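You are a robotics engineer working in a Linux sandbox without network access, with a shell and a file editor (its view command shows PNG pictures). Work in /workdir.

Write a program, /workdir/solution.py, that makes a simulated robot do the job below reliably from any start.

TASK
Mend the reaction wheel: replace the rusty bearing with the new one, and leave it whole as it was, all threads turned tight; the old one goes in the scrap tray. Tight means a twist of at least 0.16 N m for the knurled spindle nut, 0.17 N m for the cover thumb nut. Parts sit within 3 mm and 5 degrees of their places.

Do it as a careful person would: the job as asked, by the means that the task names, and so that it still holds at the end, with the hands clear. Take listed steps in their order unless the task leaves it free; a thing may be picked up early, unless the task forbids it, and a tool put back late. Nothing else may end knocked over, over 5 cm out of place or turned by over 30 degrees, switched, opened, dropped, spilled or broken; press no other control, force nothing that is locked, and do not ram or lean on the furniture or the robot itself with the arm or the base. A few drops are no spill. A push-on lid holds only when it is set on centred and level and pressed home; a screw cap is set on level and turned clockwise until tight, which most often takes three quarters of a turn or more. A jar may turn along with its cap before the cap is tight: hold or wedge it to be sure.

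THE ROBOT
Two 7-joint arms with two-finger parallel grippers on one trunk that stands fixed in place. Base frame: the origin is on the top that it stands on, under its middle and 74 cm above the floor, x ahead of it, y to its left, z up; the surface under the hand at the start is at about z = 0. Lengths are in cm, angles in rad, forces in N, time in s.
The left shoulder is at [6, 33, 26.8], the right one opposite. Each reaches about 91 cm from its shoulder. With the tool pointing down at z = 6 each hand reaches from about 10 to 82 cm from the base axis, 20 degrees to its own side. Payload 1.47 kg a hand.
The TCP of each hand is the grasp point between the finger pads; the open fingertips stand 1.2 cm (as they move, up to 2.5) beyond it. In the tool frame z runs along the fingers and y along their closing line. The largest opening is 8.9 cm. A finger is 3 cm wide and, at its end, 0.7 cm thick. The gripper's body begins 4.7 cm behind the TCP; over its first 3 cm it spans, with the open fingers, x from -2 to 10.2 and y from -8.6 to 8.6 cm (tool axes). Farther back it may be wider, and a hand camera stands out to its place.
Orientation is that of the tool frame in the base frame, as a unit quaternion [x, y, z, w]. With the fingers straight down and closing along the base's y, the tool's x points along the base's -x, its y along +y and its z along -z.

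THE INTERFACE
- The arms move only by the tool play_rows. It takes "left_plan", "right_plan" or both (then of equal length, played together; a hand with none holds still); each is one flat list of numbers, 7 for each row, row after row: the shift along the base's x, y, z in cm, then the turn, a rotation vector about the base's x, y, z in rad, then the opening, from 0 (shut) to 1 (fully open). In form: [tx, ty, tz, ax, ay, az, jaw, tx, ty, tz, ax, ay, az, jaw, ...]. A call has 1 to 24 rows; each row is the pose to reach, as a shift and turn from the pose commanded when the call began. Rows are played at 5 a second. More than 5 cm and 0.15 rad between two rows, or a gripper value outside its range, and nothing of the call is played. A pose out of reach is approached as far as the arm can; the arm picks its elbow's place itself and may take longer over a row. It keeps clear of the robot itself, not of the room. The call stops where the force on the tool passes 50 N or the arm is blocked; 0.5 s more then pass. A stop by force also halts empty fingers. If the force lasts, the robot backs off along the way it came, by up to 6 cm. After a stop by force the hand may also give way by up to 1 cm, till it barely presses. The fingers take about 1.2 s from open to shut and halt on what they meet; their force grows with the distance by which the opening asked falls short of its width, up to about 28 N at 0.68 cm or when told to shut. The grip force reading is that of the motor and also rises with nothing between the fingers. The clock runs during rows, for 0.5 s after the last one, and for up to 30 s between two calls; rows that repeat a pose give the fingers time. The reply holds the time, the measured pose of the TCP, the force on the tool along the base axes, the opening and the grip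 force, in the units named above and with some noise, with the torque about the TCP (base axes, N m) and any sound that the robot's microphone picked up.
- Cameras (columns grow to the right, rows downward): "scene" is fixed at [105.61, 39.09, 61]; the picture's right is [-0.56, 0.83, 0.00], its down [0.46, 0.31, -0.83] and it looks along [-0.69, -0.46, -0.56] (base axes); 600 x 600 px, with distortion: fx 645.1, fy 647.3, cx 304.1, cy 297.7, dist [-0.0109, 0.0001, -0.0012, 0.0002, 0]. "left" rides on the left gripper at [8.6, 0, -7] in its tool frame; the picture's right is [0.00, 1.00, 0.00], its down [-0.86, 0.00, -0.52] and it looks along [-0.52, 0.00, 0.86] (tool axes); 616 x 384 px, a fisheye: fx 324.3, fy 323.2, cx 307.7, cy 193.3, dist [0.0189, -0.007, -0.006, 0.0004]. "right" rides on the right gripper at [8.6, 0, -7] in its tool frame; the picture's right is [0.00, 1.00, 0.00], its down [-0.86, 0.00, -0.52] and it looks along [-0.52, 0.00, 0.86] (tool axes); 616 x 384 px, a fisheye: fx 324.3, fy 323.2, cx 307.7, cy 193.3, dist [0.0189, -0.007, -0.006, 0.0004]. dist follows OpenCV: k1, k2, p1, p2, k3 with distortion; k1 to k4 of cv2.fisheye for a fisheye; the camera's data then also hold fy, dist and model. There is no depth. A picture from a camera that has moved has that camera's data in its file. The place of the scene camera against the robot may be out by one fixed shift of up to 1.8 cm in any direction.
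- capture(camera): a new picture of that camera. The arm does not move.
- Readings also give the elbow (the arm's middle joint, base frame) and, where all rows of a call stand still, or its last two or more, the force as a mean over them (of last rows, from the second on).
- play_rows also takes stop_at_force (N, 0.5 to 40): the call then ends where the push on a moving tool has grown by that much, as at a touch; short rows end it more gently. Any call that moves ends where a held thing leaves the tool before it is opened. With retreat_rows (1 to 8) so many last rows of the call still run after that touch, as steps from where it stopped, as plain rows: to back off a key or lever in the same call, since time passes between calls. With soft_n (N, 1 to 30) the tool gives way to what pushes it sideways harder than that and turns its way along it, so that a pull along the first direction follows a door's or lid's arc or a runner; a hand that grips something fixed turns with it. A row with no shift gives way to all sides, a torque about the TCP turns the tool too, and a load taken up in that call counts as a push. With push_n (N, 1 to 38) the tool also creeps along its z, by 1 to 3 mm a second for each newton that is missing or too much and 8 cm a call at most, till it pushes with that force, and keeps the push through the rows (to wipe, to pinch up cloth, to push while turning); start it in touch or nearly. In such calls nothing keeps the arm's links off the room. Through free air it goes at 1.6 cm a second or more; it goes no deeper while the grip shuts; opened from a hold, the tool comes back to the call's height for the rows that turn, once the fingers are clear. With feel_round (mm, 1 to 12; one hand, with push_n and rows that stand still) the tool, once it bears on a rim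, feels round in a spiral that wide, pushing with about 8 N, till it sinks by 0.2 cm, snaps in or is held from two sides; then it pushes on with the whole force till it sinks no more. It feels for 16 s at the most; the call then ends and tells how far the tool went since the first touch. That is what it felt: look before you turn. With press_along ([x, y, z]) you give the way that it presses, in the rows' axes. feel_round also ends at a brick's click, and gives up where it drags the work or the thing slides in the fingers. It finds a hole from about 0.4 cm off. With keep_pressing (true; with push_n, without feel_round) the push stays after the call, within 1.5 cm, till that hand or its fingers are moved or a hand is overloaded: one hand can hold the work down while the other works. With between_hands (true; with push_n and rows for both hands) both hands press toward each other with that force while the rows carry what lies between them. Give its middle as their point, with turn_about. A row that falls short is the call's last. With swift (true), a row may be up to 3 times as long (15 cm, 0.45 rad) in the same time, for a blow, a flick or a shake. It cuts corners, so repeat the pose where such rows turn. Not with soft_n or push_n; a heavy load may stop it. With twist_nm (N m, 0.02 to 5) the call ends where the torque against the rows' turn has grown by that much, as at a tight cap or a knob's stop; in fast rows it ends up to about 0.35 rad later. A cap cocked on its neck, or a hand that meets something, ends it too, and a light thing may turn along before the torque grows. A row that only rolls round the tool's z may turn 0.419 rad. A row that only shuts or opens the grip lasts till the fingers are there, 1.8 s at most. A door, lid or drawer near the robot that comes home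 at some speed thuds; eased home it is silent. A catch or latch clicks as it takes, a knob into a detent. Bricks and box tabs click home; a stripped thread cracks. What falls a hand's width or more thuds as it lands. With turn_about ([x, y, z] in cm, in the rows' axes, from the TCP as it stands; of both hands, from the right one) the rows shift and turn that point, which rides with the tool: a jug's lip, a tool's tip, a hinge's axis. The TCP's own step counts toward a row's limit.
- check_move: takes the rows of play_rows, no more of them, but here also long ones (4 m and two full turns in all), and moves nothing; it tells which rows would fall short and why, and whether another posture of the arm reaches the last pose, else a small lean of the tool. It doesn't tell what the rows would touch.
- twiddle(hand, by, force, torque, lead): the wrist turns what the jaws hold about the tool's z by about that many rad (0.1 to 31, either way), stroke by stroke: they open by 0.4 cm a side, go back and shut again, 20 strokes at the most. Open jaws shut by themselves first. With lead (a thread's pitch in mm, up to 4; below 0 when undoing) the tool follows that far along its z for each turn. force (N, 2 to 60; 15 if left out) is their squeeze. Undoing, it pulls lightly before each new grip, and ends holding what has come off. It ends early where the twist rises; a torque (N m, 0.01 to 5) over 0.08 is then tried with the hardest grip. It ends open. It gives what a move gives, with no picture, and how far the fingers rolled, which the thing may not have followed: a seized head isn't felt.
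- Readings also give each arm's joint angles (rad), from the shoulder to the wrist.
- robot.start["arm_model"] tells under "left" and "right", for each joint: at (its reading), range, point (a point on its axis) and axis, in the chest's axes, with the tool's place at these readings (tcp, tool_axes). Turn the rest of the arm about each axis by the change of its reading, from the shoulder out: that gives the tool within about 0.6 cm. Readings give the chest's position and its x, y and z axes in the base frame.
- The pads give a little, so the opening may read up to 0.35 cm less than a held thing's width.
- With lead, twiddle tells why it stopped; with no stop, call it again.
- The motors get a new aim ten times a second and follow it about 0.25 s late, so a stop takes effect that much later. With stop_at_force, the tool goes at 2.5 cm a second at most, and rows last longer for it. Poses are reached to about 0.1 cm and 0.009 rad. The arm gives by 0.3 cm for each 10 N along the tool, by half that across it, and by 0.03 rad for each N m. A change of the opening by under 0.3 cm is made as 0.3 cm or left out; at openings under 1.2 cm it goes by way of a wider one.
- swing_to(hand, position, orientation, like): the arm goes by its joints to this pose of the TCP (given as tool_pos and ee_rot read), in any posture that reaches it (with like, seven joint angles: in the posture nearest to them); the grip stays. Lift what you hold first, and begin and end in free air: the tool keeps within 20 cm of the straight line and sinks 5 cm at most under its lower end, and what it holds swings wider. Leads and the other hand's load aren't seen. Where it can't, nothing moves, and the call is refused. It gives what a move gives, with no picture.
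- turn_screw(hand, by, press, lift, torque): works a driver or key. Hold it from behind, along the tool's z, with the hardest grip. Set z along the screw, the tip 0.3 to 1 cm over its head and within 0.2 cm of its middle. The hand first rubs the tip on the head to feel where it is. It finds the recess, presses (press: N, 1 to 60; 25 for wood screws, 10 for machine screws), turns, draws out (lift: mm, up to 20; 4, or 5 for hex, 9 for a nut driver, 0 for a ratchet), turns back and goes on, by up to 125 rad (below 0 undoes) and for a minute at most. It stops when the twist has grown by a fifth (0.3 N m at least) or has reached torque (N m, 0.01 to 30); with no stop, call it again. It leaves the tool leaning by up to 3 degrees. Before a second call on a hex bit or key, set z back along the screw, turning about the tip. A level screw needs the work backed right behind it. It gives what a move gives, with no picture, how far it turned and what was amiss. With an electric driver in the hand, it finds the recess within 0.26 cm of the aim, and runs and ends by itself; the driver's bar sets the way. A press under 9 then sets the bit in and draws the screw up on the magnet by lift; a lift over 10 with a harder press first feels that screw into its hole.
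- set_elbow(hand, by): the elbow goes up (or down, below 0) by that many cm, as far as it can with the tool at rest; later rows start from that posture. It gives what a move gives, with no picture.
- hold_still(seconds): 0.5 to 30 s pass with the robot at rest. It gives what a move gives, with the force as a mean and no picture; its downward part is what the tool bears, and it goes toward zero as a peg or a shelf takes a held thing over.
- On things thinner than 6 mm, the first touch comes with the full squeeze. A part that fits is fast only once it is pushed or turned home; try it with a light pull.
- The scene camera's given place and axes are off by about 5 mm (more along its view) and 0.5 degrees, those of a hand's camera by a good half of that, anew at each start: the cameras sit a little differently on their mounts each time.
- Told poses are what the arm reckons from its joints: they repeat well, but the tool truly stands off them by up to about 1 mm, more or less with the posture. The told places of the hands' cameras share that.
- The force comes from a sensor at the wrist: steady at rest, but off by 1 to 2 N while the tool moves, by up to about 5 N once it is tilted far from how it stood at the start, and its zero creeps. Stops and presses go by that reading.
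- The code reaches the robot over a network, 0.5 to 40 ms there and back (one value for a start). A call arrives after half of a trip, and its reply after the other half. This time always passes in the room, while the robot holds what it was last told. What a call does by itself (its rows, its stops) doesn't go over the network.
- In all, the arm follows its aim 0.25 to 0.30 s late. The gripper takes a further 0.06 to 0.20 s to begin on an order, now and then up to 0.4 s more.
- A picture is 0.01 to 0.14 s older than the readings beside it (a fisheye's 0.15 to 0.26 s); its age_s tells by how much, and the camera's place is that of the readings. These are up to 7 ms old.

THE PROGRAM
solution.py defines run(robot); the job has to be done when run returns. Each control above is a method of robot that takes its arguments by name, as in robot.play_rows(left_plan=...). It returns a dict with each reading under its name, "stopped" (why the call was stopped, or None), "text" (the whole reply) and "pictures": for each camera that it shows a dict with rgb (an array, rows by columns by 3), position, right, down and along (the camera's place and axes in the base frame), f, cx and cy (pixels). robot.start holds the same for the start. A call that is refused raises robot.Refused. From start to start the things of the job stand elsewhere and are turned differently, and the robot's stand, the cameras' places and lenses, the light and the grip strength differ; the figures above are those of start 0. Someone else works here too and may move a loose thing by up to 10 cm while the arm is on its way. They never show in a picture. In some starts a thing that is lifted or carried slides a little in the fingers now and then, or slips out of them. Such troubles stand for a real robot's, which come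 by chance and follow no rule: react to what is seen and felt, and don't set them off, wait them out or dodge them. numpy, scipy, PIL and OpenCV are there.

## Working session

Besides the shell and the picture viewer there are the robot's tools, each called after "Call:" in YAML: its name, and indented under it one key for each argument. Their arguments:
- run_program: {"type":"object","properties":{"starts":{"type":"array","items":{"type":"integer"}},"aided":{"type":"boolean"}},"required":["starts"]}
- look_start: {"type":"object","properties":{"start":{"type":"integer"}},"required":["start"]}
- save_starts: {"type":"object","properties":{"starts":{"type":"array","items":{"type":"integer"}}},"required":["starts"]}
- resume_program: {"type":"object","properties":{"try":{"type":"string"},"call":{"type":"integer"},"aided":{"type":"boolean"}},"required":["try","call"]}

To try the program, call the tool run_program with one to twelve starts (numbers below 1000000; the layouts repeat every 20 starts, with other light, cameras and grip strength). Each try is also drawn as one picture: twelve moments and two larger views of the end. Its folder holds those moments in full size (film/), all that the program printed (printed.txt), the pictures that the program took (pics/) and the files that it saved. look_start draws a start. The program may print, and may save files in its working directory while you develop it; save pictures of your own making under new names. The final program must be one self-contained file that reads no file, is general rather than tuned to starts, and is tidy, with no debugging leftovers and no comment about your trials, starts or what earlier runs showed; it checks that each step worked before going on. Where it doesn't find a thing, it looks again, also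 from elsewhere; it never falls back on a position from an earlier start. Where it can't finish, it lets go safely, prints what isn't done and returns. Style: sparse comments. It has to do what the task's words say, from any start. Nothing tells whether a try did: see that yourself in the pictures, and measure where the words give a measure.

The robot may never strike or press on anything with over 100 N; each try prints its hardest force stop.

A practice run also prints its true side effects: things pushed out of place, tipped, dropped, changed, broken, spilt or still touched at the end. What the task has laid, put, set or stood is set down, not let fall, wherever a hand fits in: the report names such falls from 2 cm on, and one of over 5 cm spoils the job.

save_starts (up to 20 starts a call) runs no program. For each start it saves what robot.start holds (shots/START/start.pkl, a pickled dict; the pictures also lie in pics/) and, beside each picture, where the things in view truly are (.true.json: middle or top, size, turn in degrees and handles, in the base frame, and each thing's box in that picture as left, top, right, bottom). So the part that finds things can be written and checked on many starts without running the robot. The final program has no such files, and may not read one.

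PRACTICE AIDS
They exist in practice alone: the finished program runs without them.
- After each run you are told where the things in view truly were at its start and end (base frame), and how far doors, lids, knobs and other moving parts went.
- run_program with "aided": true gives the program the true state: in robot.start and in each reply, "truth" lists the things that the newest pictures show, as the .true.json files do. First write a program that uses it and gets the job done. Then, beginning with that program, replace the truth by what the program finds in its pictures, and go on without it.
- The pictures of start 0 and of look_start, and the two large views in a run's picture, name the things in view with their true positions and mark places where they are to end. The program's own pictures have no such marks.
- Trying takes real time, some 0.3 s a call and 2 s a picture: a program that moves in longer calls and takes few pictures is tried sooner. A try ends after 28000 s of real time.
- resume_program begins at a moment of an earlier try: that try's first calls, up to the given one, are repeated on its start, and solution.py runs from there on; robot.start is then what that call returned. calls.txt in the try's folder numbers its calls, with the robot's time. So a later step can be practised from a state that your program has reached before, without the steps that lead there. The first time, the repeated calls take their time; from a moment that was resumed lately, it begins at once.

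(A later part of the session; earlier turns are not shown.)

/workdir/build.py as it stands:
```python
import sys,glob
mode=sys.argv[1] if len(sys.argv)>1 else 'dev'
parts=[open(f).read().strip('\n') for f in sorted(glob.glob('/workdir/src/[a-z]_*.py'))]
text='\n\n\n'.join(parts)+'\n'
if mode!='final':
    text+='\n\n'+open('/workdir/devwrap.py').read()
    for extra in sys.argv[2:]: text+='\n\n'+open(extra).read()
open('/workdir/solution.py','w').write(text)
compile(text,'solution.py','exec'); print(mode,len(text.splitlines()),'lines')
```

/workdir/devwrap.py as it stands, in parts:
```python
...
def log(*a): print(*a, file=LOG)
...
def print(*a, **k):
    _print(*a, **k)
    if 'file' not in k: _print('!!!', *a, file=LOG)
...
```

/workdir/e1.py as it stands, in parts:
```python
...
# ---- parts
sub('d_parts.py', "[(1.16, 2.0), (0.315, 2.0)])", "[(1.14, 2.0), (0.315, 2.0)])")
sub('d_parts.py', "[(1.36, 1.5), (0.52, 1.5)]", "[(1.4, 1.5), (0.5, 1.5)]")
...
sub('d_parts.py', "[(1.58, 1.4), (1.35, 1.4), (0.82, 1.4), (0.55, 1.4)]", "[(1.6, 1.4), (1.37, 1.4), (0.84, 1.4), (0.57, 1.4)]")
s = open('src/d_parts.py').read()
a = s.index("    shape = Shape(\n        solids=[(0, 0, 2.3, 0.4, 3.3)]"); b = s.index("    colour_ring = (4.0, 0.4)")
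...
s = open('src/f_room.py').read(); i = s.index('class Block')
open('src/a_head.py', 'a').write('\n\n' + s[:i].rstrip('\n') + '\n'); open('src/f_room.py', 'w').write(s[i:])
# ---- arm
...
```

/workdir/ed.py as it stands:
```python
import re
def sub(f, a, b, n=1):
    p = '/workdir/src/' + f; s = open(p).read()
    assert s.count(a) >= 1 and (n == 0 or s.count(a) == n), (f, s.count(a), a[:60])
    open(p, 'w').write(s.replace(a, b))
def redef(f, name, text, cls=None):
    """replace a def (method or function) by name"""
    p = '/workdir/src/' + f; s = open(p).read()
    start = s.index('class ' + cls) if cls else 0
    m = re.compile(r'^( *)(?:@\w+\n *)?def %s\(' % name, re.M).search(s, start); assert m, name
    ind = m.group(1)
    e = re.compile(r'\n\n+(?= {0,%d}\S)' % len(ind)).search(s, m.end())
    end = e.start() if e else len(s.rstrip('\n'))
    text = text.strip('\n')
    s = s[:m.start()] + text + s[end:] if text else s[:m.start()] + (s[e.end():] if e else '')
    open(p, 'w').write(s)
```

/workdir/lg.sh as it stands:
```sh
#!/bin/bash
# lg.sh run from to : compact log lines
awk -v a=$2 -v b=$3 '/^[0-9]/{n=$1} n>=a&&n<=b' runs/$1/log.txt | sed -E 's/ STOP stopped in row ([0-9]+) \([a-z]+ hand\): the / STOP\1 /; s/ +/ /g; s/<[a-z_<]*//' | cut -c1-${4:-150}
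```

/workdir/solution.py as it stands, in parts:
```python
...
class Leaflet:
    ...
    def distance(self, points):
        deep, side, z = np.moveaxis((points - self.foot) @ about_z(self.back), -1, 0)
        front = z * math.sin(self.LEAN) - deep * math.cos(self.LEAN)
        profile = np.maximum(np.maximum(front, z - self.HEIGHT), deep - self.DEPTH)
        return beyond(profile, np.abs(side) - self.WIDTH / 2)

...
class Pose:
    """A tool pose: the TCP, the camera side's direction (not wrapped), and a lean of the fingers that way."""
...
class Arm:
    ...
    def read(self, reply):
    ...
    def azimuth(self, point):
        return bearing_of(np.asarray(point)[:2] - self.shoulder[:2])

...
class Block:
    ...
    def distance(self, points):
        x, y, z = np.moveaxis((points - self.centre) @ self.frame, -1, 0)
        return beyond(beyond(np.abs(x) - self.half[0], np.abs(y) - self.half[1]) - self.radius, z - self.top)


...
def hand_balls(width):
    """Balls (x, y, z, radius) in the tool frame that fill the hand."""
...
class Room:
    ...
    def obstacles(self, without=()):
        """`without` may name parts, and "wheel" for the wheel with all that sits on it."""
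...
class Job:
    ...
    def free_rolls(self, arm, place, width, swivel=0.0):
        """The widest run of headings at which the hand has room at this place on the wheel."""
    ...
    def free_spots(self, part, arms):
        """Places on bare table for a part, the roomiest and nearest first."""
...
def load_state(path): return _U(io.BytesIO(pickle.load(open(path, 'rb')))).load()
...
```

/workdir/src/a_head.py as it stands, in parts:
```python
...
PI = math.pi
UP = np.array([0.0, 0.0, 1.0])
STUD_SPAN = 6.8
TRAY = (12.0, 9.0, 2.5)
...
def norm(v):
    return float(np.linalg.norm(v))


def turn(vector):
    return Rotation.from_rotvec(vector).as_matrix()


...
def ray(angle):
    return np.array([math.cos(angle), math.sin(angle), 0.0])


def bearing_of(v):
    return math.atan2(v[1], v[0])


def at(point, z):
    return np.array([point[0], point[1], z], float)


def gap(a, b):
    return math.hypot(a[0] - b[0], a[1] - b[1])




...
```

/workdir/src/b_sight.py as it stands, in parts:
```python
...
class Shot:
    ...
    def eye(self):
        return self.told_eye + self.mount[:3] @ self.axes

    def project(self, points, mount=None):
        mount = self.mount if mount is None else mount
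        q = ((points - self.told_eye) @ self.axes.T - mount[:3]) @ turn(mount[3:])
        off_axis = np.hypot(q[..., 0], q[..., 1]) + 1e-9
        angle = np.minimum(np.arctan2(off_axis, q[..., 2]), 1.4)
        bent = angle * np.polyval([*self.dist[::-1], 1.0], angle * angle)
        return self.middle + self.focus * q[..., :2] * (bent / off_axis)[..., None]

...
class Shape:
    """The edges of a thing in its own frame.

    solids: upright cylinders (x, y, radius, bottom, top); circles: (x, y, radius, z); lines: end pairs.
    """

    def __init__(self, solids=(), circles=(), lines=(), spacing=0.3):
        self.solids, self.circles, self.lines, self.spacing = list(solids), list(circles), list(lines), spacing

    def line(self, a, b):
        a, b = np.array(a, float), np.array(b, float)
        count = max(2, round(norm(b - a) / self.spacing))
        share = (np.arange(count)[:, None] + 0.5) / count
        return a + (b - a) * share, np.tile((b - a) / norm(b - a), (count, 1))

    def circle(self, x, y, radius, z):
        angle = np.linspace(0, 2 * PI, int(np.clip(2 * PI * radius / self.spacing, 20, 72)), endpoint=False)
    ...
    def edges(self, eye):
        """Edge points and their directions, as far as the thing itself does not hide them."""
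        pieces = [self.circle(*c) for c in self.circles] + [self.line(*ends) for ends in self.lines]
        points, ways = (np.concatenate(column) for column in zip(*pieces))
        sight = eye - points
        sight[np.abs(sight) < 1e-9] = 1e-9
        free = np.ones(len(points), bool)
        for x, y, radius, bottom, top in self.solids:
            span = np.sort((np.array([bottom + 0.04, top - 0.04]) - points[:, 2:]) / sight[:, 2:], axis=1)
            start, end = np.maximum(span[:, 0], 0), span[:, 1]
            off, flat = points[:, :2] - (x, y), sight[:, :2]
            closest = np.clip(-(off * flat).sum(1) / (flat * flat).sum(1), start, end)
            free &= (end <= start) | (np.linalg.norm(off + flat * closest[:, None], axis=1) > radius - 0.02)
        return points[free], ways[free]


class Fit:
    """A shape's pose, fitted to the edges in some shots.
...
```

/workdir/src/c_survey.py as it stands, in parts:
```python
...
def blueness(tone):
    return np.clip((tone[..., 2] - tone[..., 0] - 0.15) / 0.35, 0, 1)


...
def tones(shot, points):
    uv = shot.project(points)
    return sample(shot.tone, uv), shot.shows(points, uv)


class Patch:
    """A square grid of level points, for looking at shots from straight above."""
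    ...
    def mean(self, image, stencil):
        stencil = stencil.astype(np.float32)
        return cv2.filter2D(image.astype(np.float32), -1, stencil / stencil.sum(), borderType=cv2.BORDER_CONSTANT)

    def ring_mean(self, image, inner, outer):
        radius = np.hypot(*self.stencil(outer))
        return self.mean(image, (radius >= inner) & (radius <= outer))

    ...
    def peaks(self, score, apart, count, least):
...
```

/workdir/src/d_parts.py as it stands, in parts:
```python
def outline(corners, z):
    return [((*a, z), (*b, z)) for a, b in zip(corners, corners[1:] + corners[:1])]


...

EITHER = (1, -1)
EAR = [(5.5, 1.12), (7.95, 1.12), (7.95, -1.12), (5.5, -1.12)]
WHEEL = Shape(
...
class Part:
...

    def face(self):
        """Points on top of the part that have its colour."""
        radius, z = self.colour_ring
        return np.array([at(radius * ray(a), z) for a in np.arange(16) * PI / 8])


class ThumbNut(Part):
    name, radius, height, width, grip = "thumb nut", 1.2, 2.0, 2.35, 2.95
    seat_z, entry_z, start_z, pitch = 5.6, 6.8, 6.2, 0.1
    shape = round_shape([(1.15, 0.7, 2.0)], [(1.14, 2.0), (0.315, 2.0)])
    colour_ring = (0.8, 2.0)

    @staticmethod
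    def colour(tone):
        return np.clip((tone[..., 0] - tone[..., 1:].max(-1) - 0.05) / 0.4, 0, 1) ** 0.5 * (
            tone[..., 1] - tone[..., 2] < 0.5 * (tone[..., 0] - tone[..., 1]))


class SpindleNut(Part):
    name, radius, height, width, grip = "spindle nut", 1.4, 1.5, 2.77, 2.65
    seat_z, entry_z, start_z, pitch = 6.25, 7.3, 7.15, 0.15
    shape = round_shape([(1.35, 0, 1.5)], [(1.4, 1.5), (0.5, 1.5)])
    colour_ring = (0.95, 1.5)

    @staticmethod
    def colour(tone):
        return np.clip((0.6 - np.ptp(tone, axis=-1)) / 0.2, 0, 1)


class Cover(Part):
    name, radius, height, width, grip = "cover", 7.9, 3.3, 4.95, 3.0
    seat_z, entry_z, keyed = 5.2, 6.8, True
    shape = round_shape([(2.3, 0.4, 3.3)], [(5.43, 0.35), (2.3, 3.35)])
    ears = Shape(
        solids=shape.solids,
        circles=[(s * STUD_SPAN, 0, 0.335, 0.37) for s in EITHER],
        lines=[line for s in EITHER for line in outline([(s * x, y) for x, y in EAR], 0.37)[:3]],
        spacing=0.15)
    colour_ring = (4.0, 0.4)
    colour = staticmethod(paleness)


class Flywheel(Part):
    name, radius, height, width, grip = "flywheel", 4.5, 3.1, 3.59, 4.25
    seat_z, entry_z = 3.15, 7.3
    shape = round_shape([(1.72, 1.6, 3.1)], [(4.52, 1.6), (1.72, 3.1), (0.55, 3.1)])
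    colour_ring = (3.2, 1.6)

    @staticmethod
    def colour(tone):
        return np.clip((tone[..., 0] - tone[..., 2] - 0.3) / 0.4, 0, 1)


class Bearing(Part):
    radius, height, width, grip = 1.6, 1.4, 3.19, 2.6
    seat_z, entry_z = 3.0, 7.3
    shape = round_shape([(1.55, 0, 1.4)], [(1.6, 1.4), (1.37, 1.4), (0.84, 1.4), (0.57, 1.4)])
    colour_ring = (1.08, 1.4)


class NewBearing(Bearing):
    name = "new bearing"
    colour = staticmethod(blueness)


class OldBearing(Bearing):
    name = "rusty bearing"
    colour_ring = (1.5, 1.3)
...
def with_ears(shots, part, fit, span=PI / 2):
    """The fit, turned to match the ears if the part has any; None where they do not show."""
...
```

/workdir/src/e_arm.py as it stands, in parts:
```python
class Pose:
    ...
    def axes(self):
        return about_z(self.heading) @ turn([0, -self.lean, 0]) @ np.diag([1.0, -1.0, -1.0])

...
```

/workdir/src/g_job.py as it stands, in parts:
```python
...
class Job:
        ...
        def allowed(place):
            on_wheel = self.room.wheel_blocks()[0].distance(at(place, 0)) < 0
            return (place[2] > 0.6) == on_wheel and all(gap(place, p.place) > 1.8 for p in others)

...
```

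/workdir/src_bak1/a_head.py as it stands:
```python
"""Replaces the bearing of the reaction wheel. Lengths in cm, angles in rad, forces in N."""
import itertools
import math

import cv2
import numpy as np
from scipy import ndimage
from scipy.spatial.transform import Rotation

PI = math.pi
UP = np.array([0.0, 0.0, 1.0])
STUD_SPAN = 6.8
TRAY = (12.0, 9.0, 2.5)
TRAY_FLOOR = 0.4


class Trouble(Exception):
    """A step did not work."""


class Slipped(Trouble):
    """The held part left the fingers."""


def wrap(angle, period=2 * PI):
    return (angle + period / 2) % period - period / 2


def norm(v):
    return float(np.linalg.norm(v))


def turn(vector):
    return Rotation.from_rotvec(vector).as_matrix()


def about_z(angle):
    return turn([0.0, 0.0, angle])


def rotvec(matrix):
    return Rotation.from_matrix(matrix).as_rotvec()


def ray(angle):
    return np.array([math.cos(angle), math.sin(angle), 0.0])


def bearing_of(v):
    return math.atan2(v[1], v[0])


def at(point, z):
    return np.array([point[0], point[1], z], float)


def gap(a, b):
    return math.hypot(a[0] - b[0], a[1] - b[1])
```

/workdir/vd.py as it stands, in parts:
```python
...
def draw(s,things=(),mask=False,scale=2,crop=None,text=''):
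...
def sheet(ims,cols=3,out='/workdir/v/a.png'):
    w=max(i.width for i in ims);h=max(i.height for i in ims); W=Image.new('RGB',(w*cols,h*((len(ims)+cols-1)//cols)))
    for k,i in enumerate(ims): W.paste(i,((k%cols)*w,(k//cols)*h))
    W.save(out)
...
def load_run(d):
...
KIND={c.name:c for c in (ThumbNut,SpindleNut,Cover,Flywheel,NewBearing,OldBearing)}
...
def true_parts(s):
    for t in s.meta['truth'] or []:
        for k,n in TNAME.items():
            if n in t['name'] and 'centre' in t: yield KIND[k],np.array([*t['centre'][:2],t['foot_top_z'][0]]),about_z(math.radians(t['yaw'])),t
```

View /workdir/v/a.png

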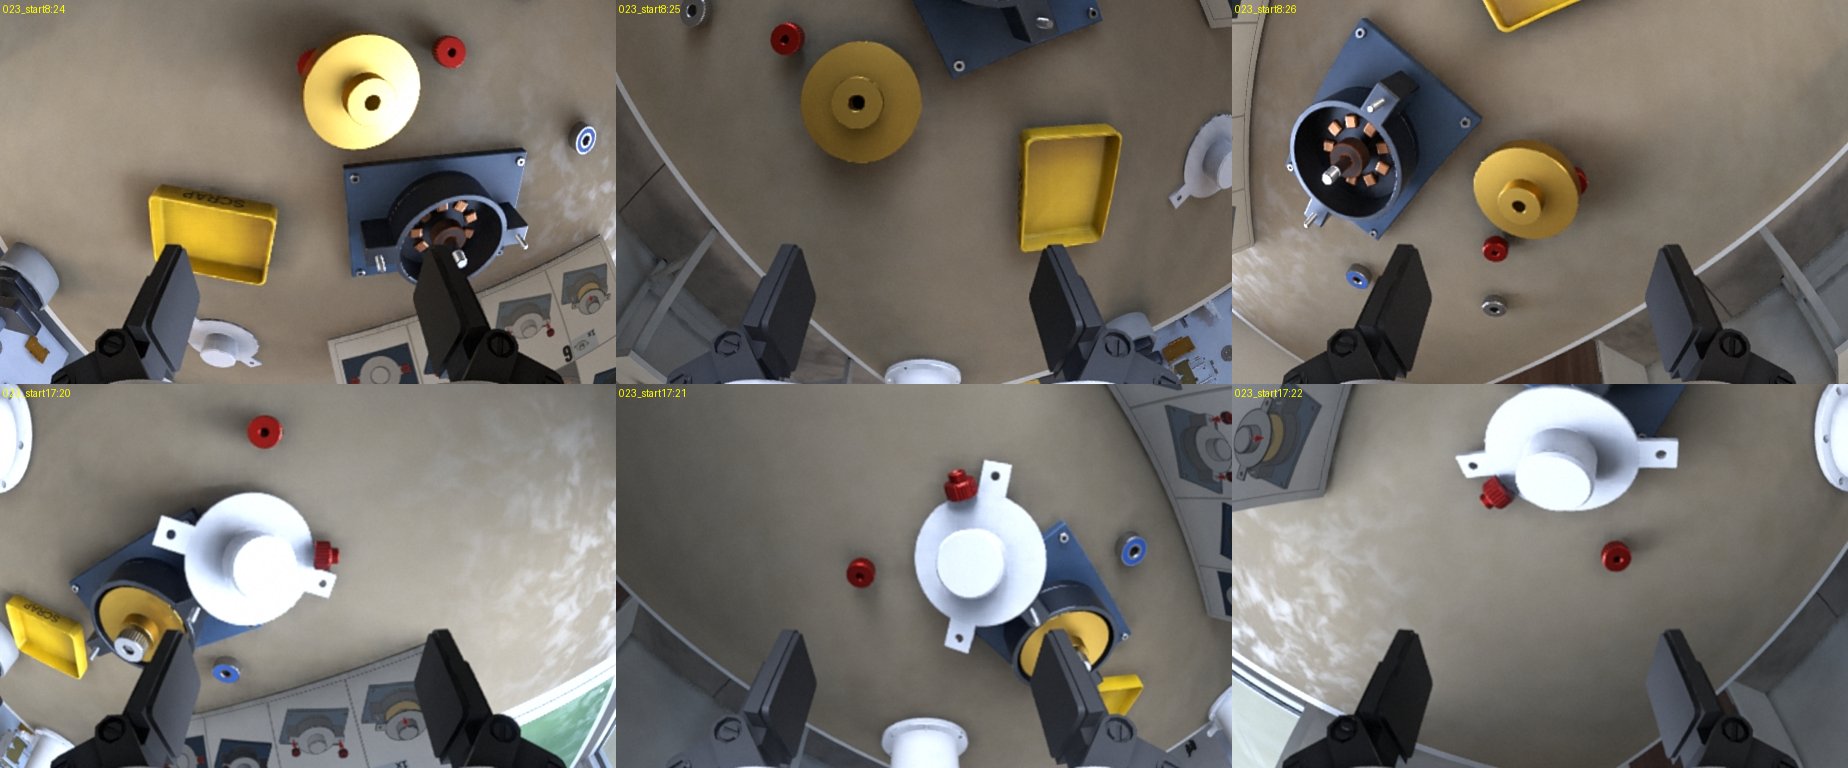

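```bash
cd /workdir && python3 - <<'EOF'
from vd import *
ims=[]
def crop(s,c,half=45):
    u,v=s.project(np.array(c,float)); im=Image.fromarray(s.rgb).crop((int(u-half),int(v-half),int(u+half),int(v+half))).resize((300,300),Image.BICUBIC); return im
S=load_run('023_start17')
print([t for t in S[20].meta['truth'] if 'thumb' in t['name'] or 'wheel cover' in t['name']])
for k in (20,21,22): ims.append(crop(S[k],(43.2,31.8,1.2),30))
S=load_run('019_start5')
ks=[s.meta['k'] for s in S if s and s.meta['k']>34][:8]
for k in ks:
    t=[t for t in S[k].meta['truth'] if 'spindle nut' in t['name']]
    if t: ims.append(crop(S[k],t[0]['centre'],40)); 
print(t)
S=load_run('023_start8')
for k in (24,26): ims.append(crop(S[k],(48.4,17,2.6),90))
sheet(ims[:12],6)
EOF
```

```text
[{'name': 'domed wheel cover', 'centre': [38.0, 30.6, 4.1], 'size': [15.8, 10.8, 3.3], 'yaw': 171.0, 'tilt': 31, 'foot_top_z': [-1.8, 10.1]}, {'name': 'cover thumb nut', 'centre': [35.2, 39.7, 1.0], 'size': [2.4, 2.4, 2.0], 'yaw': -30.0, 'tilt': 0, 'foot_top_z': [0.0, 2.0]}, {'name': 'cover thumb nut', 'centre': [43.2, 31.8, 1.2], 'size': [2.4, 2.4, 2.0], 'yaw': -70.0, 'tilt': 90, 'foot_top_z': [-0.3, 2.6]}]
[{'name': 'knurled spindle nut', 'centre': [26.2, 15.3, 11.1], 'size': [2.8, 2.8, 1.5], 'yaw': 86.0, 'tilt': 180, 'foot_top_z': [10.4, 11.9]}]
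```

View /workdir/v/a.png

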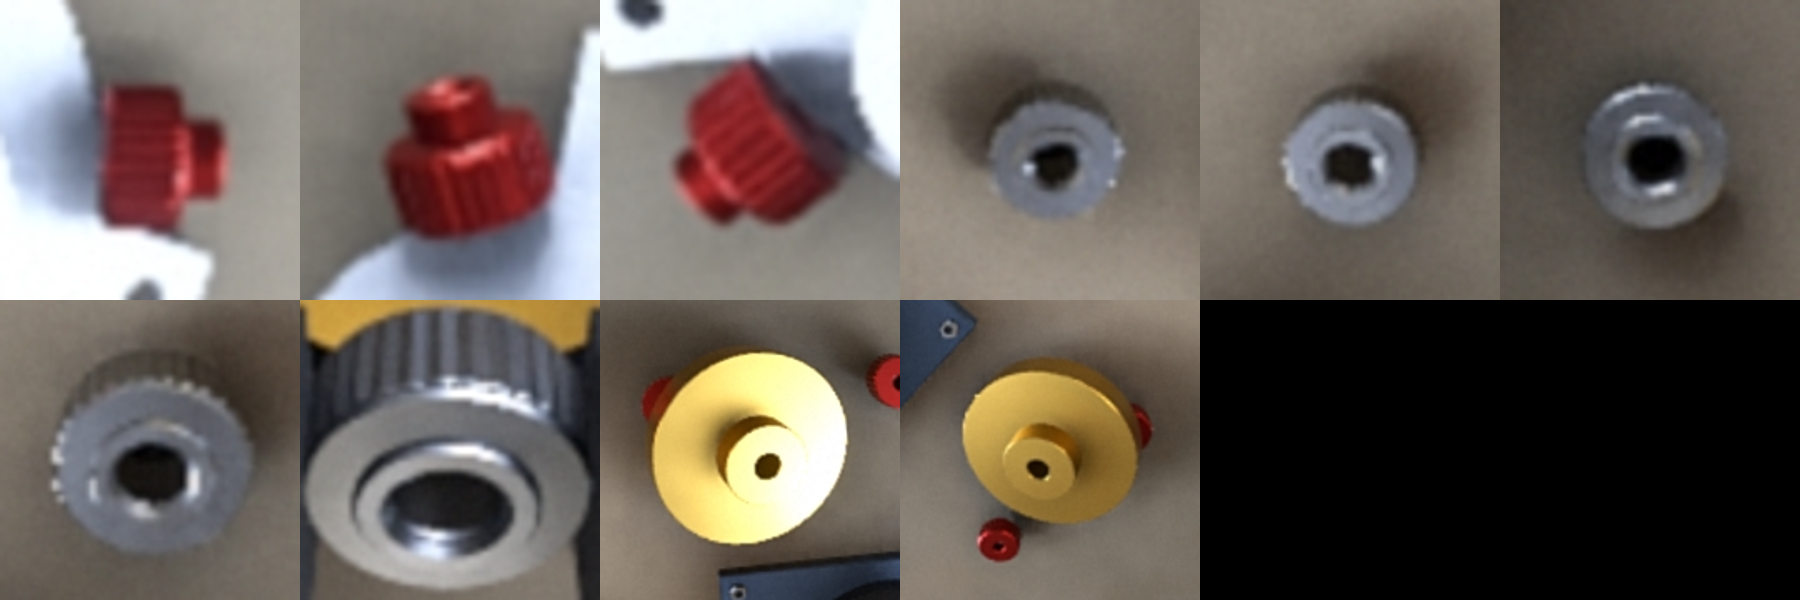

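```bash
cd /workdir && cat > e3.py <<'EOF'
from ed import *
sub('b_sight.py', '''    solids: upright cylinders (x, y, radius, bottom, top); circles: (x, y, radius, z); lines: end pairs.
    """

    def __init__(self, solids=(), circles=(), lines=(), spacing=0.3):
        self.solids, self.circles, self.lines, self.spacing = list(solids), list(circles), list(lines), spacing
''', '''    solids: upright cylinders (x, y, radius, bottom, top); circles: (x, y, radius, z); lines: end pairs;
    flanks: whether the sides of the solids count as edges.
    """

    def __init__(self, solids=(), circles=(), lines=(), spacing=0.3, flanks=False):
        self.solids, self.circles, self.lines = list(solids), list(circles), list(lines)
        self.spacing, self.flanks = spacing, flanks
''')
sub('b_sight.py', '''        points, ways = (np.concatenate(column) for column in zip(*pieces))
''', '''        for x, y, radius, bottom, top in self.solids * self.flanks:
            away = gap(eye, (x, y))
            for side in EITHER * (away > 3 * radius and top - bottom > 0.5):
                foot = (x, y, 0) + radius * ray(bearing_of(eye[:2] - (x, y)) + side * math.acos(radius / away))
                pieces.append(self.line(at(foot, bottom), at(foot, top)))
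        points, ways = (np.concatenate(column) for column in zip(*pieces))
''')
sub('d_parts.py', "EITHER = (1, -1)\n", "")
sub('a_head.py', "STUD_SPAN", "EITHER = (1, -1)\nSTUD_SPAN")
sub('d_parts.py', "EAR = [", '''def whole_shape(solids, circles):
    """A turned part as seen from any side."""
    rims = [(radius, z) for radius, *ends in solids for z in ends]
    return Shape([(0, 0, *s) for s in solids], [(0, 0, *c) for c in rims + circles], spacing=0.2, flanks=True)


EAR = [''')
sub('d_parts.py', "    colour_ring = (0.8, 2.0)\n", "    body = whole_shape([(0.65, 0, 0.7), (1.18, 0.7, 2.0)], [(0.315, 0), (0.315, 2.0)])\n    colour_ring = (0.8, 2.0)\n")
sub('d_parts.py', "    colour_ring = (0.95, 1.5)\n", "    body = whole_shape([(0.85, 0, 0.25), (1.4, 0.25, 1.5)], [(0.55, 0), (0.5, 1.5)])\n    colour_ring = (0.95, 1.5)\n")
sub('d_parts.py', "    colour_ring = (4.0, 0.4)\n", "    body = whole_shape([(5.43, 0, 0.35), (2.35, 0.35, 3.35)], [])\n    colour_ring = (4.0, 0.4)\n")
sub('d_parts.py', "    colour_ring = (3.2, 1.6)\n", "    body = whole_shape([(4.52, 0, 1.6), (1.72, 1.6, 3.1)], [(0.55, 3.1)])\n    colour_ring = (3.2, 1.6)\n")
sub('d_parts.py', "    colour_ring = (1.08, 1.4)\n", "    body = whole_shape([(1.6, 0, 1.4)], [(radius, z) for radius in (1.37, 0.84, 0.57) for z in (0, 1.4)])\n    colour_ring = (1.08, 1.4)\n")
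sub('d_parts.py', "    def face(self):", '''    def skin(self, tone):
        """How well a colour suits the part's outside."""
        return self.colour(tone)

    def face(self):''')
sub('d_parts.py', "    colour = staticmethod(blueness)\n", "    colour = staticmethod(blueness)\n\n    def skin(self, tone):\n        return np.maximum(blueness(tone), SpindleNut.colour(tone))\n")
open('src/d_parts.py', 'a').write('''

def blobs(shots, part, near, span):
    """Points in space round which all shots show a patch of the part's size and colour."""
    size = min(part.radius, 5.0)
    patch = Patch(near, span + 2 * size, max(0.2 * size, span / 80))
    found = []
    for z in np.arange(0.8, 9.1, max(0.7, 0.3 * size)):
        total, views = 0.0, 0
        for shot in shots:
            tone, seen = tones(shot, patch.points(z))
            core, halo = patch.ring_mean(tone, 0, 0.75 * size), patch.ring_mean(tone, 1.35 * size, 1.8 * size)
            unrest = np.sqrt(np.abs(patch.ring_mean(tone ** 2, 1.35 * size, 1.8 * size) - halo ** 2).sum(-1))
            contrast = np.sqrt(np.abs(patch.ring_mean(tone ** 2, 0, 0.75 * size) - 2 * core * halo + halo ** 2).sum(-1))
            score = patch.ring_mean(part.skin(tone), 0, 0.75 * size) * contrast / (contrast + unrest + 0.15)
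            total, views = total + seen * np.log(score + 0.05), views + seen
        score = np.exp((total - 0.7) / (views + 0.3)) * (patch.away(near) <= span) * (views > 1)
        found += [(value, at(xy, z)) for xy, value in patch.peaks(score, size, 8, 0.15)]
    kept = []
    for _, point in sorted(found, key=lambda f: -f[0]):
        if all(norm(point - other) > 0.9 * size for other in kept):
            kept.append(point)
    return kept


def outline_score(shots, part, centres, ups, margin):
    """For many poses at once: how sharply the pictures change across the part's outline."""
    radii, heights = np.array([(radius, z - part.height / 2) for _, _, radius, z in part.body.circles]).T
    angles = np.arange(20) * PI / 10
    total, count = 0.0, 4.0
    for shot in shots:
        _, _, (_, right, down) = np.linalg.svd([centres.mean(0) - shot.eye])
        outward = np.outer(np.cos(angles), right) + np.outer(np.sin(angles), down)
        along = ups @ outward.T
        across = np.sqrt(np.maximum(1 - along ** 2, 1e-6))
        rim = (along[..., None] * heights + across[..., None] * radii).argmax(-1)
        points = (centres[:, None] + (heights[rim] - radii[rim] * along / across)[..., None] * ups[:, None]
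                  + (radii[rim] / across)[..., None] * outward)
        (inner, seen), (outer, _) = (tones(shot, points + s * margin * outward) for s in (-1, 1))
        edge = 1 - np.exp(-np.linalg.norm(inner - outer, axis=-1) / 0.35)
        total = total + (edge * (0.2 + 0.8 * part.skin(inner)) * seen).sum(1)
        count = count + seen.sum(1)
    return total / count


def settle_outline(shots, part, centre):
    """Narrows a cloud of poses round a point down to the best few: (score, centre, up) each."""
    chance = np.random.default_rng(0)
    size = min(part.radius, 4.0)
    centres, ups = np.tile(centre, (30, 1)), UP * (part.radius > 2) * np.ones((30, 1))
    for spread in (0.4, 0.25, 0.15, 0.09, 0.06, 0.04):
        count = 40 if spread == 0.4 else 20
        centres = np.repeat(centres, count, 0) + chance.normal(0, 0.7 * spread * size, (30 * count, 3))
        ups = np.repeat(ups, count, 0) + chance.normal(0, 1.2 * spread, centres.shape)
        ups /= np.linalg.norm(ups, axis=1, keepdims=True)
        score = outline_score(shots, part, centres, ups, max(0.8 * spread * size, 0.13))
        best = np.argsort(-score)[:30]
        centres, ups = centres[best], ups[best]
    return score[best[0]], centres[0], ups[0]


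def frame_on(up):
    """The least turn that takes the vertical to this direction."""
    return turn(math.acos(np.clip(up[2], -1, 1)) * ray(bearing_of(up) + PI / 2))


def fit_body(shots, part, centre, up):
    return Fit(shots, part.body, centre - part.height / 2 * up, frame_on(up), [0.3] * 3 + [0.15] * 3,
               (6, 4, 3, 2, 1.5) if part.radius > 2 else (3, 2.5, 2, 1.5))


def find_fallen(shots, part, near, span, allowed):
    """The fit of a part that lies anyhow within `span` of a point, or None."""
    guesses = [settle_outline(shots, part, point) for point in [p for p in blobs(shots, part, near, span) if allowed(p)][:8]]
    fits = []
    for score, centre, up in sorted(guesses, key=lambda g: -g[0])[:3]:
        ups = [up * np.sign(up[2]), UP] if part.radius > 2 else [up, -up, UP, -UP]
        fit = max((fit_body(shots, part, centre, u) for u in ups), key=lambda f: f.support)
        fit.score = score
        if allowed(centre) and score > 0.35 and fit.support > 0.3:
            fits.append((score + fit.support, fit))
    return with_ears(shots, part, max(fits, key=lambda f: f[0])[1]) if fits else None
''')
EOF
python3 e3.py && cat > t13.py <<'EOF'
from vd import *
def groups(S):
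    G = [s for s in S if s and 'search' in s.meta['who']]
    return [G[i:i + 3] for i in range(0, len(G) - 2, 3)]
ims = []
for d, gi, names in (('023_start8', 0, ['flywheel', 'thumb nut', 'spindle nut', 'new bearing']), ('023_start8', 1, ['flywheel', 'cover']), ('023_start17', 0, ['cover', 'thumb nut', 'new bearing']), ('023_start17', 1, ['cover', 'thumb nut']), ('019_start5', 0, ['spindle nut', 'thumb nut']), ('023_start4', 0, ['flywheel']), ('019_start3', 0, ['rusty bearing']), ('019_start4', 0, ['cover'])):
    G = groups(load_run(d))[gi]
    for name in names:
        K = KIND[name](); T = [t for s in G for t in true_parts(s) if t[0].name == name]
        if not T: continue
        t = max(T, key=lambda t: t[3]['tilt'])[3]; c = np.array(t['centre']); t0 = time.time()
        others = [np.array(u[3]['centre']) for s in G for u in true_parts(s) if u[0].radius < 2 and norm(np.array(u[3]['centre']) - c) > 0.5]
        f = find_fallen(G, K, c + (3, -4, 0), 16, lambda p: all(gap(p, o) > 1.8 for o in others) or K.radius > 2)
        if f is None: print(d, name, 'NONE', t); continue
        print(d, gi, name, 'err', (f.place + f.axes[:, 2] * K.height / 2 - c).round(2), 'tilt %.0f/%s sup %.2f score %.2f %.1fs' % (math.degrees(f.tilt), t['tilt'], f.support, f.score, time.time() - t0))
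        ims.append(draw(G[0], [(K.body, f.place, f.axes)], scale=2 if K.radius > 2 else 4, crop=300))
sheet(ims, 6)
EOF
python3 t13.py
```

```text
023_start8 0 flywheel err [ 0.16 -0.06  0.04] tilt 13/14 sup 0.66 score 0.57 1.2s
023_start8 0 thumb nut err [  8.07 -14.94   5.07] tilt 4/0 sup 0.37 score 0.55 2.0s
023_start8 0 spindle nut err [ 0.07 -0.11  0.  ] tilt 3/0 sup 0.57 score 0.55 1.9s
023_start8 new bearing NONE {'name': 'new bearing', 'centre': [72.3, 11.2, 0.7], 'size': [3.2, 3.2, 1.4], 'yaw': -71.0, 'tilt': 0, 'foot_top_z': [0.0, 1.4]}
023_start8 1 flywheel err [ 0.18 -0.05 -0.04] tilt 13/14 sup 0.71 score 0.57 1.1s
023_start8 1 cover err [-0.14 -0.37 -0.58] tilt 2/0 sup 0.59 score 0.55 2.2s
023_start17 0 cover err [ 0.09 -0.13  0.04] tilt 30/31 sup 0.49 score 0.76 2.5s
023_start17 0 thumb nut err [ 0.08 -0.07 -0.09] tilt 96/90 sup 0.43 score 0.72 2.7s
023_start17 0 new bearing err [ -0.3 -12.7   4.4] tilt 72/0 sup 0.52 score 0.66 3.0s
023_start17 1 cover err [ 0.11 -0.11  0.08] tilt 30/31 sup 0.52 score 0.74 2.1s
023_start17 1 thumb nut err [ 0.11 -0.05 -0.25] tilt 93/90 sup 0.44 score 0.67 1.3s
019_start5 0 spindle nut err [-0.04 -0.01 -0.15] tilt 5/180 sup 0.64 score 0.62 1.6s
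019_start5 0 thumb nut err [-0.   -0.    0.08] tilt 1/0 sup 0.63 score 0.88 2.1s
023_start4 0 flywheel err [ 0.11  0.11 -0.05] tilt 1/0 sup 0.63 score 0.61 0.9s
019_start3 0 rusty bearing err [ 0.01 -0.08  0.02] tilt 179/0 sup 0.63 score 0.76 1.9s
019_start4 0 cover err [ 0.13  0.11 -0.06] tilt 1/0 sup 0.60 score 0.64 2.1s
```

```bash
cd /workdir && cat > t14.py <<'EOF'
from vd import *
FLIP = np.diag([1.0, -1.0, -1.0])
R = {}
for d in sorted(glob.glob('runs/01[89]_start*') + glob.glob('runs/023*')):
    d = d[5:]
    for s in load_run(d):
        if s is None or not s.meta['load'] or 'check_load' not in s.meta['who']: continue
        name, off, ax = s.meta['load']; K = KIND[name]
        if not K.pitch: continue
        place, axes = s.tool_place + s.tool_axes @ off, s.tool_axes @ ax
        T = [t for t in true_parts(s) if t[0] is K]
        t = min(T, key=lambda t: norm(t[1] - place))[3] if T else dict(tilt=0)
        out = []
        for p, a in ((place, axes), (place + K.height * axes[:, 2], axes @ FLIP)):
            fs = [Fit([s], K.body, p - slide * UP, a, [0.12, 0.12, 0.25, 0, 0, 0], (5, 4, 3, 2, 1.5)) for slide in (0, -0.25, 0.25, 0.5)]
            out.append(max(f.support for f in fs))
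        R.setdefault((name, t['tilt'] > 90), []).append(out)
for k, v in R.items():
    v = np.array(v); print(k, len(v), 'up', v[:, 0].mean().round(2), v[:, 0].min().round(2), 'flip', v[:, 1].mean().round(2), v[:, 1].max().round(2), 'diff', np.sort(v[:, 1] - v[:, 0]).round(2)[[0, 1, len(v) // 2, -3, -2, -1]] if len(v) > 2 else v)
EOF
python3 t14.py
```

```text
('thumb nut', False) 104 up 0.59 0.3 flip 0.24 0.3 diff [-0.67 -0.6  -0.36 -0.15 -0.14 -0.04]
('spindle nut', False) 51 up 0.54 0.34 flip 0.29 0.41 diff [-0.38 -0.35 -0.23 -0.16 -0.16 -0.16]
('spindle nut', True) 1 up 0.43 0.43 flip 0.38 0.38 diff [[0.426 0.377]]
```

```bash
cd /workdir && cat > t15.py <<'EOF'
from vd import *
FLIP = np.diag([1.0, -1.0, -1.0])
S = load_run('019_start5'); D = []
for s in S:
    if s is None: continue
    for K, c, _, t in true_parts(s):
        if K is SpindleNut and t['tilt'] > 170 and norm(s.eye - t['centre']) < 22: D.append((s, np.array(t['centre']) + 0.75 * UP))
print([(s.meta['k'], s.meta['who'][:10], round(norm(s.eye - c))) for s, c in D])
def ev(p, show=False):
    rc, hc, rb, rk = p
    shp = whole_shape([(rc, 0, hc), (rk, hc, 1.5)], [(rb, 0), (0.5, 1.5)])
    F = [Fit([s], shp, c, FLIP, [0.15, 0.15, 0.1, 0, 0, 0], (5, 4, 3, 2, 1.5)) for s, c in D]
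    if show: sheet([draw(s, [(shp, f.place, f.axes)], scale=5, crop=460) for (s, c), f in zip(D, F)][-4:], 4); print([round(f.support, 2) for f in F])
    return np.mean([f.support for f in F])
p = [0.85, 0.25, 0.55, 1.4]; best = ev(p)
for it in range(3):
    for i in range(4):
        for dl in (0.08, -0.08, 0.04, -0.04, 0.02, -0.02):
            q = list(p); q[i] = round(q[i] + dl, 3); r = ev(q)
            if r > best: p, best = q, r
print(p, best); ev(p, True)
EOF
python3 t15.py
```

```text
[(38, 'pick_up<pu', 17), (39, 'check_load', 12)]
[0.85, 0.23, 0.61, 1.38] 0.5221023112535477
[0.38, 0.67]
```

View /workdir/v/a.png

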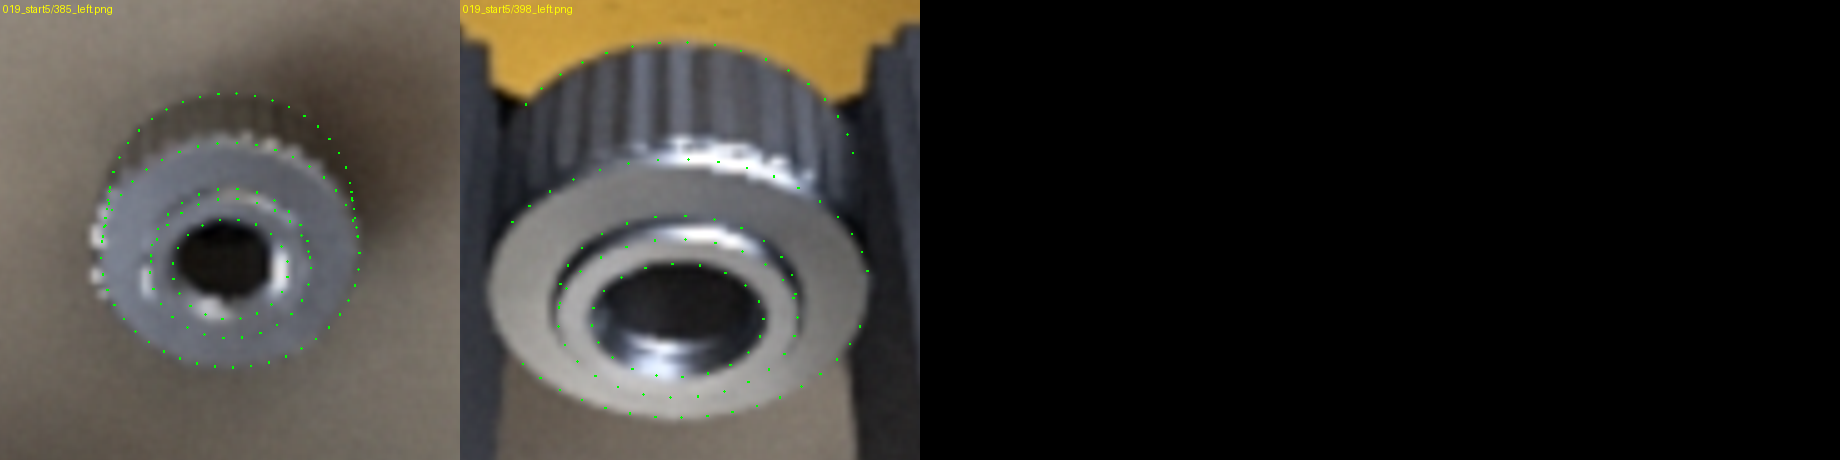

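```bash
cd /workdir && sed -i 's/whole_shape(\[(0.85, 0, 0.25), (1.4, 0.25, 1.5)\], \[(0.55, 0), (0.5, 1.5)\])/whole_shape([(0.85, 0, 0.23), (1.38, 0.23, 1.5)], [(0.61, 0), (0.5, 1.5)])/' src/d_parts.py && python3 t14.py; for r in 7 13; do grep -v "^[0-9]* [0-9]* [lr] " runs/023_start$r/log.txt | cut -c1-330 | awk '!s[substr($0,5,60)]++' | tail -12; done; grep -B3 -A3 "no clear way" runs/023_start14/log.txt | cut -c1-330
```

```text
('thumb nut', False) 104 up 0.59 0.3 flip 0.24 0.3 diff [-0.67 -0.6  -0.36 -0.15 -0.14 -0.04]
('spindle nut', False) 51 up 0.58 0.36 flip 0.33 0.44 diff [-0.38 -0.38 -0.24 -0.14 -0.13 -0.13]
('spindle nut', True) 1 up 0.45 0.45 flip 0.56 0.56 diff [[0.446 0.564]]
   calibrated right [-0.003 0.142 -0.244 -0.002 0.001 0.000] wheel [9.17 -10.48 0.00] -90.0 err [0.47 0.02 0.00] yaw 90.0 tilt 0 BAD
   survey tray [11.57 12.72  0.  ] new [ 19.87 -12.98   0.  ] leaflet (array([-8.62, -4.82,  0.  ]), np.float64(-3.241592653589793)) merits [np.float64(2.92), np.float64(3.84)]
=== STEP put_aside thumb nut call 34 real 77 cpu 11
39 check can_follow<over_thread<unscrew right hand would fall short: row 9, 10 (row 9: joint 4, 7 at its end (1 is at the shoulder); short by 0.0 cm and 0.07 rad; another posture of the arm reaches the last pose)
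   held thumb nut offset [0.01 0.00 2.95] err [-0.32 -0.51 -0.33] yaw 44.0 tilt 0 BAD
   check_load True shot 11 [0.01 0.00 2.95] lean 0.000 err [-0.32 -0.51 -0.33] yaw 44.0 tilt 0 BAD
   sight thumb nut shot 12 span 2.0 at [24.70 -2.64 0.00] yaw -0.0 sup 0.73 n 55 err [-0.30 -0.14 0.00] yaw 44.0 tilt 0
=== STEP put_aside thumb nut call 87 real 265 cpu 12
!!! no room to turn the thumb nut; trying again
!!! Stopped: giving up on the thumb nut. Not done: take off the thumb nut; take off the cover; take off the spindle nut; take off the flywheel; lay the rusty bearing in the tray; fit the new bearing; fit the flywheel; fit the spindle nut; fit the cover; fit the thumb nut; fit the thumb nut; check that the first thumb nut is stil
END calls 133 real 290 cpu 12
=== STEP put_aside flywheel call 205 real 528 cpu 14
   held flywheel offset [0.00 0.00 4.22] err [-0.01 -0.05 0.11] yaw -43.0 tilt 0
   check_load True shot 24 [0.00 0.00 4.22] lean 0.000 err [-0.01 -0.05 0.11] yaw -43.0 tilt 0
   sight flywheel shot 25 span 2.0 at [27.45 52.65 -0.01] yaw 0.0 sup 0.70 n 146 err [-0.05 0.05 -0.01] yaw -43.0 tilt 0
=== STEP scrap rusty bearing call 226 real 552 cpu 15
236 check can_follow<reachable<best_pose left hand would fall short: row 3, 4, 5, 6, 7 (row 3: the arm would meet the robot's body; short by 5.5 cm and 0.192 rad; another posture of the arm reaches the last pose)
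!!! no way to get the hand there; trying again
!!! Stopped: giving up on the rusty bearing. Not done: lay the rusty bearing in the tray; fit the new bearing; fit the flywheel; fit the spindle nut; fit the cover; fit the thumb nut; fit the thumb nut; check that the first thumb nut is still tight.
   held rusty bearing offset [0.02 0.00 2.56] err [0.01 -0.08 0.06] yaw -66.0 tilt 0
   check_load True shot 26 [0.02 0.00 2.56] lean 0.000 err [0.01 -0.08 0.06] yaw -66.0 tilt 0
   sight rusty bearing shot 27 span 2.0 at [41.97 45.70 0.00] yaw -0.0 sup 0.65 n 139 err [-0.03 -0.00 0.00] yaw -66.0 tilt 0
END calls 346 real 672 cpu 18
543 1033 l let_go<screw_on<put_on 7  [62.30 3.70 15.46] h-0.24 l0.000 F[0.1 -0.4 -0.4] T[0.03 0.02 -0.01] w4.72 j0.29 e47   
544 1034 l check_seat<put_on hold  [62.30 3.70 15.45] h-0.24 l0.000 F[0.1 -0.4 -0.5] T[0.04 0.01 -0.01] w4.72 j0.29 e47   
   seat ok thumb nut err [0.07 0.01 0.00] yaw 1.0 tilt 0
!!! no clear way for the left arm to [29. 52. 38.]
!!! The wheel is mended and the rusty bearing lies in the tray.
END calls 545 real 1160 cpu 23
```

```bash
cd /workdir && cat > off.py <<'EOF'
# offline: load a saved job state
import os, sys
os.makedirs('/tmp/off', exist_ok=True); os.chdir('/tmp/off')
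__name__ = 'solution'
exec(compile(open('/workdir/solution.py').read(), 'solution.py', 'exec'))
import glob
def state(run, call=None):
    f = sorted(glob.glob(f'/workdir/runs/{run}/state_*.pkl'), key=lambda f: int(f.split('_')[-1][:-4]))
    return load_state(f[-1] if call is None else f'/workdir/runs/{run}/state_{call}.pkl')
EOF
python3 build.py dev >/dev/null; ./lg.sh 023_start7 10 38 120 | head -30; ./lg.sh 023_start7 86 96 130; python3 - <<'EOF'
exec(open('/workdir/off.py').read())
j=state('023_start7'); nut=j.thumb_nuts[1]; arm=j.arm; site=at(nut.seat,8.55); print(site, j.free_rolls(arm,site,3.35), arm.azimuth(site))
hs=arm.azimuth(site)+np.linspace(-2.3,2.3,24)
for o in j.room.obstacles(['wheel']):
    b=hand_balls(3.35); g=np.array([(o.distance(Pose(site,h).place+b[:,:3]@Pose(site,h).axes.T)-b[:,3]).min() for h in hs])
    if g.min()<1: print(type(o).__name__, getattr(o,'centre',0), g.round(1))
j=state('023_start13'); print(j.arm.name, j.free_spots(j.old,j.arms))
import cv2
cv2.imwrite('/workdir/v/a.png',cv2.resize(np.clip(j.table_room*25,0,255).astype(np.uint8).T[::-1,::-1],None,fx=3,fy=3))
print([(round(j.table_room[np.unravel_index(j.table.away(p).argmin(),j.table_room.shape)],1)) for p in ((20,-5),(25,-12),(15,0),(30,-20))])
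EOF
```

```text
10 10 l sweep hold [32.74 24.69 35.98] h-1.07 l0.002 F[-0.3 -0.1 0.5] T[0.01 -0.02 0.00] w8.88 j-0.88 e53 
12 12 l sweep 5 [32.73 24.70 35.98] h0.47 l0.000 F[-0.3 -0.1 0.5] T[0.01 -0.04 0.00] w8.88 j0.44 e51 
12 12 r sweep 5 [32.77 -24.71 36.02] h1.07 l0.003 F[0.3 -0.3 0.0] T[0.04 0.06 0.01] w8.88 j-0.75 e53 
13 12 l sweep hold [32.73 24.71 35.99] h0.47 l0.000 F[-0.3 0.0 0.5] T[-0.01 -0.03 0.00] w8.88 j0.44 e51 
15 14 l sweep hold [32.73 24.71 35.99] h0.47 l0.000 F[-0.3 0.0 0.5] T[0.00 -0.05 0.00] w8.88 j0.44 e51 
17 15 l sweep 5 [32.74 24.68 36.00] h2.00 l0.004 F[-0.1 -0.2 0.1] T[0.04 0.00 -0.01] w8.88 j1.68 e47 
17 15 r sweep 5 [32.73 -24.76 36.03] h2.60 l0.006 F[0.1 -0.2 0.2] T[0.04 0.03 0.01] w8.88 j-2.08 e52 
18 16 l sweep hold [32.73 24.70 35.99] h2.00 l0.004 F[0.0 -0.2 0.0] T[0.02 -0.01 0.00] w8.88 j1.68 e47 
20 17 l sweep hold [32.73 24.69 35.99] h2.00 l0.004 F[0.0 -0.2 0.0] T[0.01 -0.01 0.00] w8.88 j1.68 e47 
22 23 l survey 10 [28.88 52.36 38.05] h0.70 l0.002 F[0.2 0.1 0.0] T[-0.01 0.04 -0.01] w8.88 j0.02 e54 
24 26 r travel 12 [9.02 -10.32 33.97] h-2.65 l0.002 F[-0.1 0.0 0.0] T[0.04 -0.03 0.01] w8.88 j-2.33 e49 
25 27 r views_over hold [9.03 -10.32 33.98] h-2.65 l0.002 F[-0.1 -0.1 0.2] T[0.04 0.00 0.01] w8.88 j-2.33 e49 
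28 32 r travel 10 [9.11 -10.57 12.56] h-2.65 l0.002 F[0.2 0.5 -0.6] T[-0.02 0.02 0.01] w8.88 j-2.34 e50 
29 33 r views_over hold [9.12 -10.56 12.57] h-2.65 l0.002 F[0.0 0.0 -0.0] T[0.04 0.02 0.01] w8.88 j-2.34 e50 
32 35 r travel 3 [9.14 -10.59 15.00] h-2.65 l0.002 F[0.3 -0.4 0.2] T[0.03 0.07 0.00] w8.88 j-2.34 e49 
33 36 r views_over hold [9.13 -10.59 15.00] h-2.65 l0.002 F[0.3 -0.0 -0.1] T[0.00 0.07 0.00] w8.88 j-2.34 e49 
 calibrated right [-0.003 0.142 -0.244 -0.002 0.001 0.000] wheel [9.17 -10.48 0.00] -90.0 err [0.47 0.02 0.00] yaw 90.0 
 survey tray [11.57 12.72 0. ] new [ 19.87 -12.98 0. ] leaflet (array([-8.62, -4.82, 0. ]), np.float64(-3.24159265358979
=== STEP put_aside thumb nut call 34 real 77 cpu 11
35 41 r set_opening 1 [9.13 -10.59 14.99] h-2.65 l0.002 F[0.3 -0.0 0.1] T[-0.01 0.05 0.01] w3.56 j-2.33 e49 
38 47 r travel 22 [9.19 -17.26 12.52] h1.37 l0.002 F[-0.2 0.2 -0.2] T[-0.02 0.02 0.01] w3.56 j-0.38 e37 
86 178 r put_aside hold [24.72 -3.00 9.59] h1.01 l0.002 F[-0.1 0.2 0.3] T[-0.03 -0.02 0.00] w3.93 j0.03 e56 
 sight thumb nut shot 12 span 2.0 at [24.70 -2.64 0.00] yaw -0.0 sup 0.73 n 55 err [-0.30 -0.14 0.00] yaw 44.0 tilt 0
=== STEP put_aside thumb nut call 87 real 265 cpu 12
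88 179 r set_opening 1 [24.72 -3.00 9.59] h1.01 l0.002 F[-0.2 0.2 0.4] T[-0.05 -0.02 0.00] w3.52 j0.03 e56 
91 183 r travel 18 [9.23 -3.72 12.55] h-0.76 l0.003 F[-0.3 0.0 0.4] T[-0.02 -0.01 0.01] w3.52 j2.05 e55 
!!! no room to turn the thumb nut; trying again
94 184 r feel_to 1 stop_=14 [9.16 -3.65 13.01] h-0.76 l0.002 F[0.0 0.0 0.3] T[0.00 0.00 0.00] w3.52 j2.05 e54 
[ 9.17 -3.68  8.55] (np.float64(-0.8369362868673895), np.float64(-0.5369362868673895)) 1.4630637131326103
Block [0. 0. 0.] [ 1.3  1.1  0.6  0.1 -0.4 -1.  -1.5 -2.  -2.  -2.  -1.7 -1.1 -0.5 -0.   0.5  1.   1.4  0.9  0.4 -0.  -0.6 -1.2 -1.7 -2. ]
Block [-3.  0.  0.] [ 2.6  2.6  2.6  2.6  2.6  2.6  2.6  2.6  2.6  2.4  2.3  2.4  2.6  2.6  2.6  1.  -0.7 -2.4 -3.3 -2.3 -0.7  1.   2.6  2.6]
left [array([-14.54,  13.64,   0.  ]), array([-18.54,   9.64,   0.  ]), array([39.46, 13.64,  0.  ]), array([-9.54, 15.14,  0.  ]), array([35.46,  9.64,  0.  ]), array([31.46,  6.64,  0.  ])]
[np.float64(0.0), np.float64(0.0), np.float64(4.3), np.float64(0.0)]
```

```bash
cd /workdir && cp v/a.png v/room.png && python3 - <<'EOF'
from vd import *
S=load_run('023_start7'); T=load_run('023_start13')
ims=[draw(S[k],scale=1) for k in (8,9,5)]+[draw(T[k],scale=1) for k in (3,5)]+[Image.open('v/room.png').convert('RGB').resize((384,384))]
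sheet(ims,3)
EOF
ls runs/023_start7/film | head -20
```

```text
00_0s.png
01_11s.png
02_30s.png
03_41s.png
04_57s.png
05_74s.png
06_98s.png
07_115s.png
08_139s.png
09_156s.png
10_184s.png
11_202s.png
```

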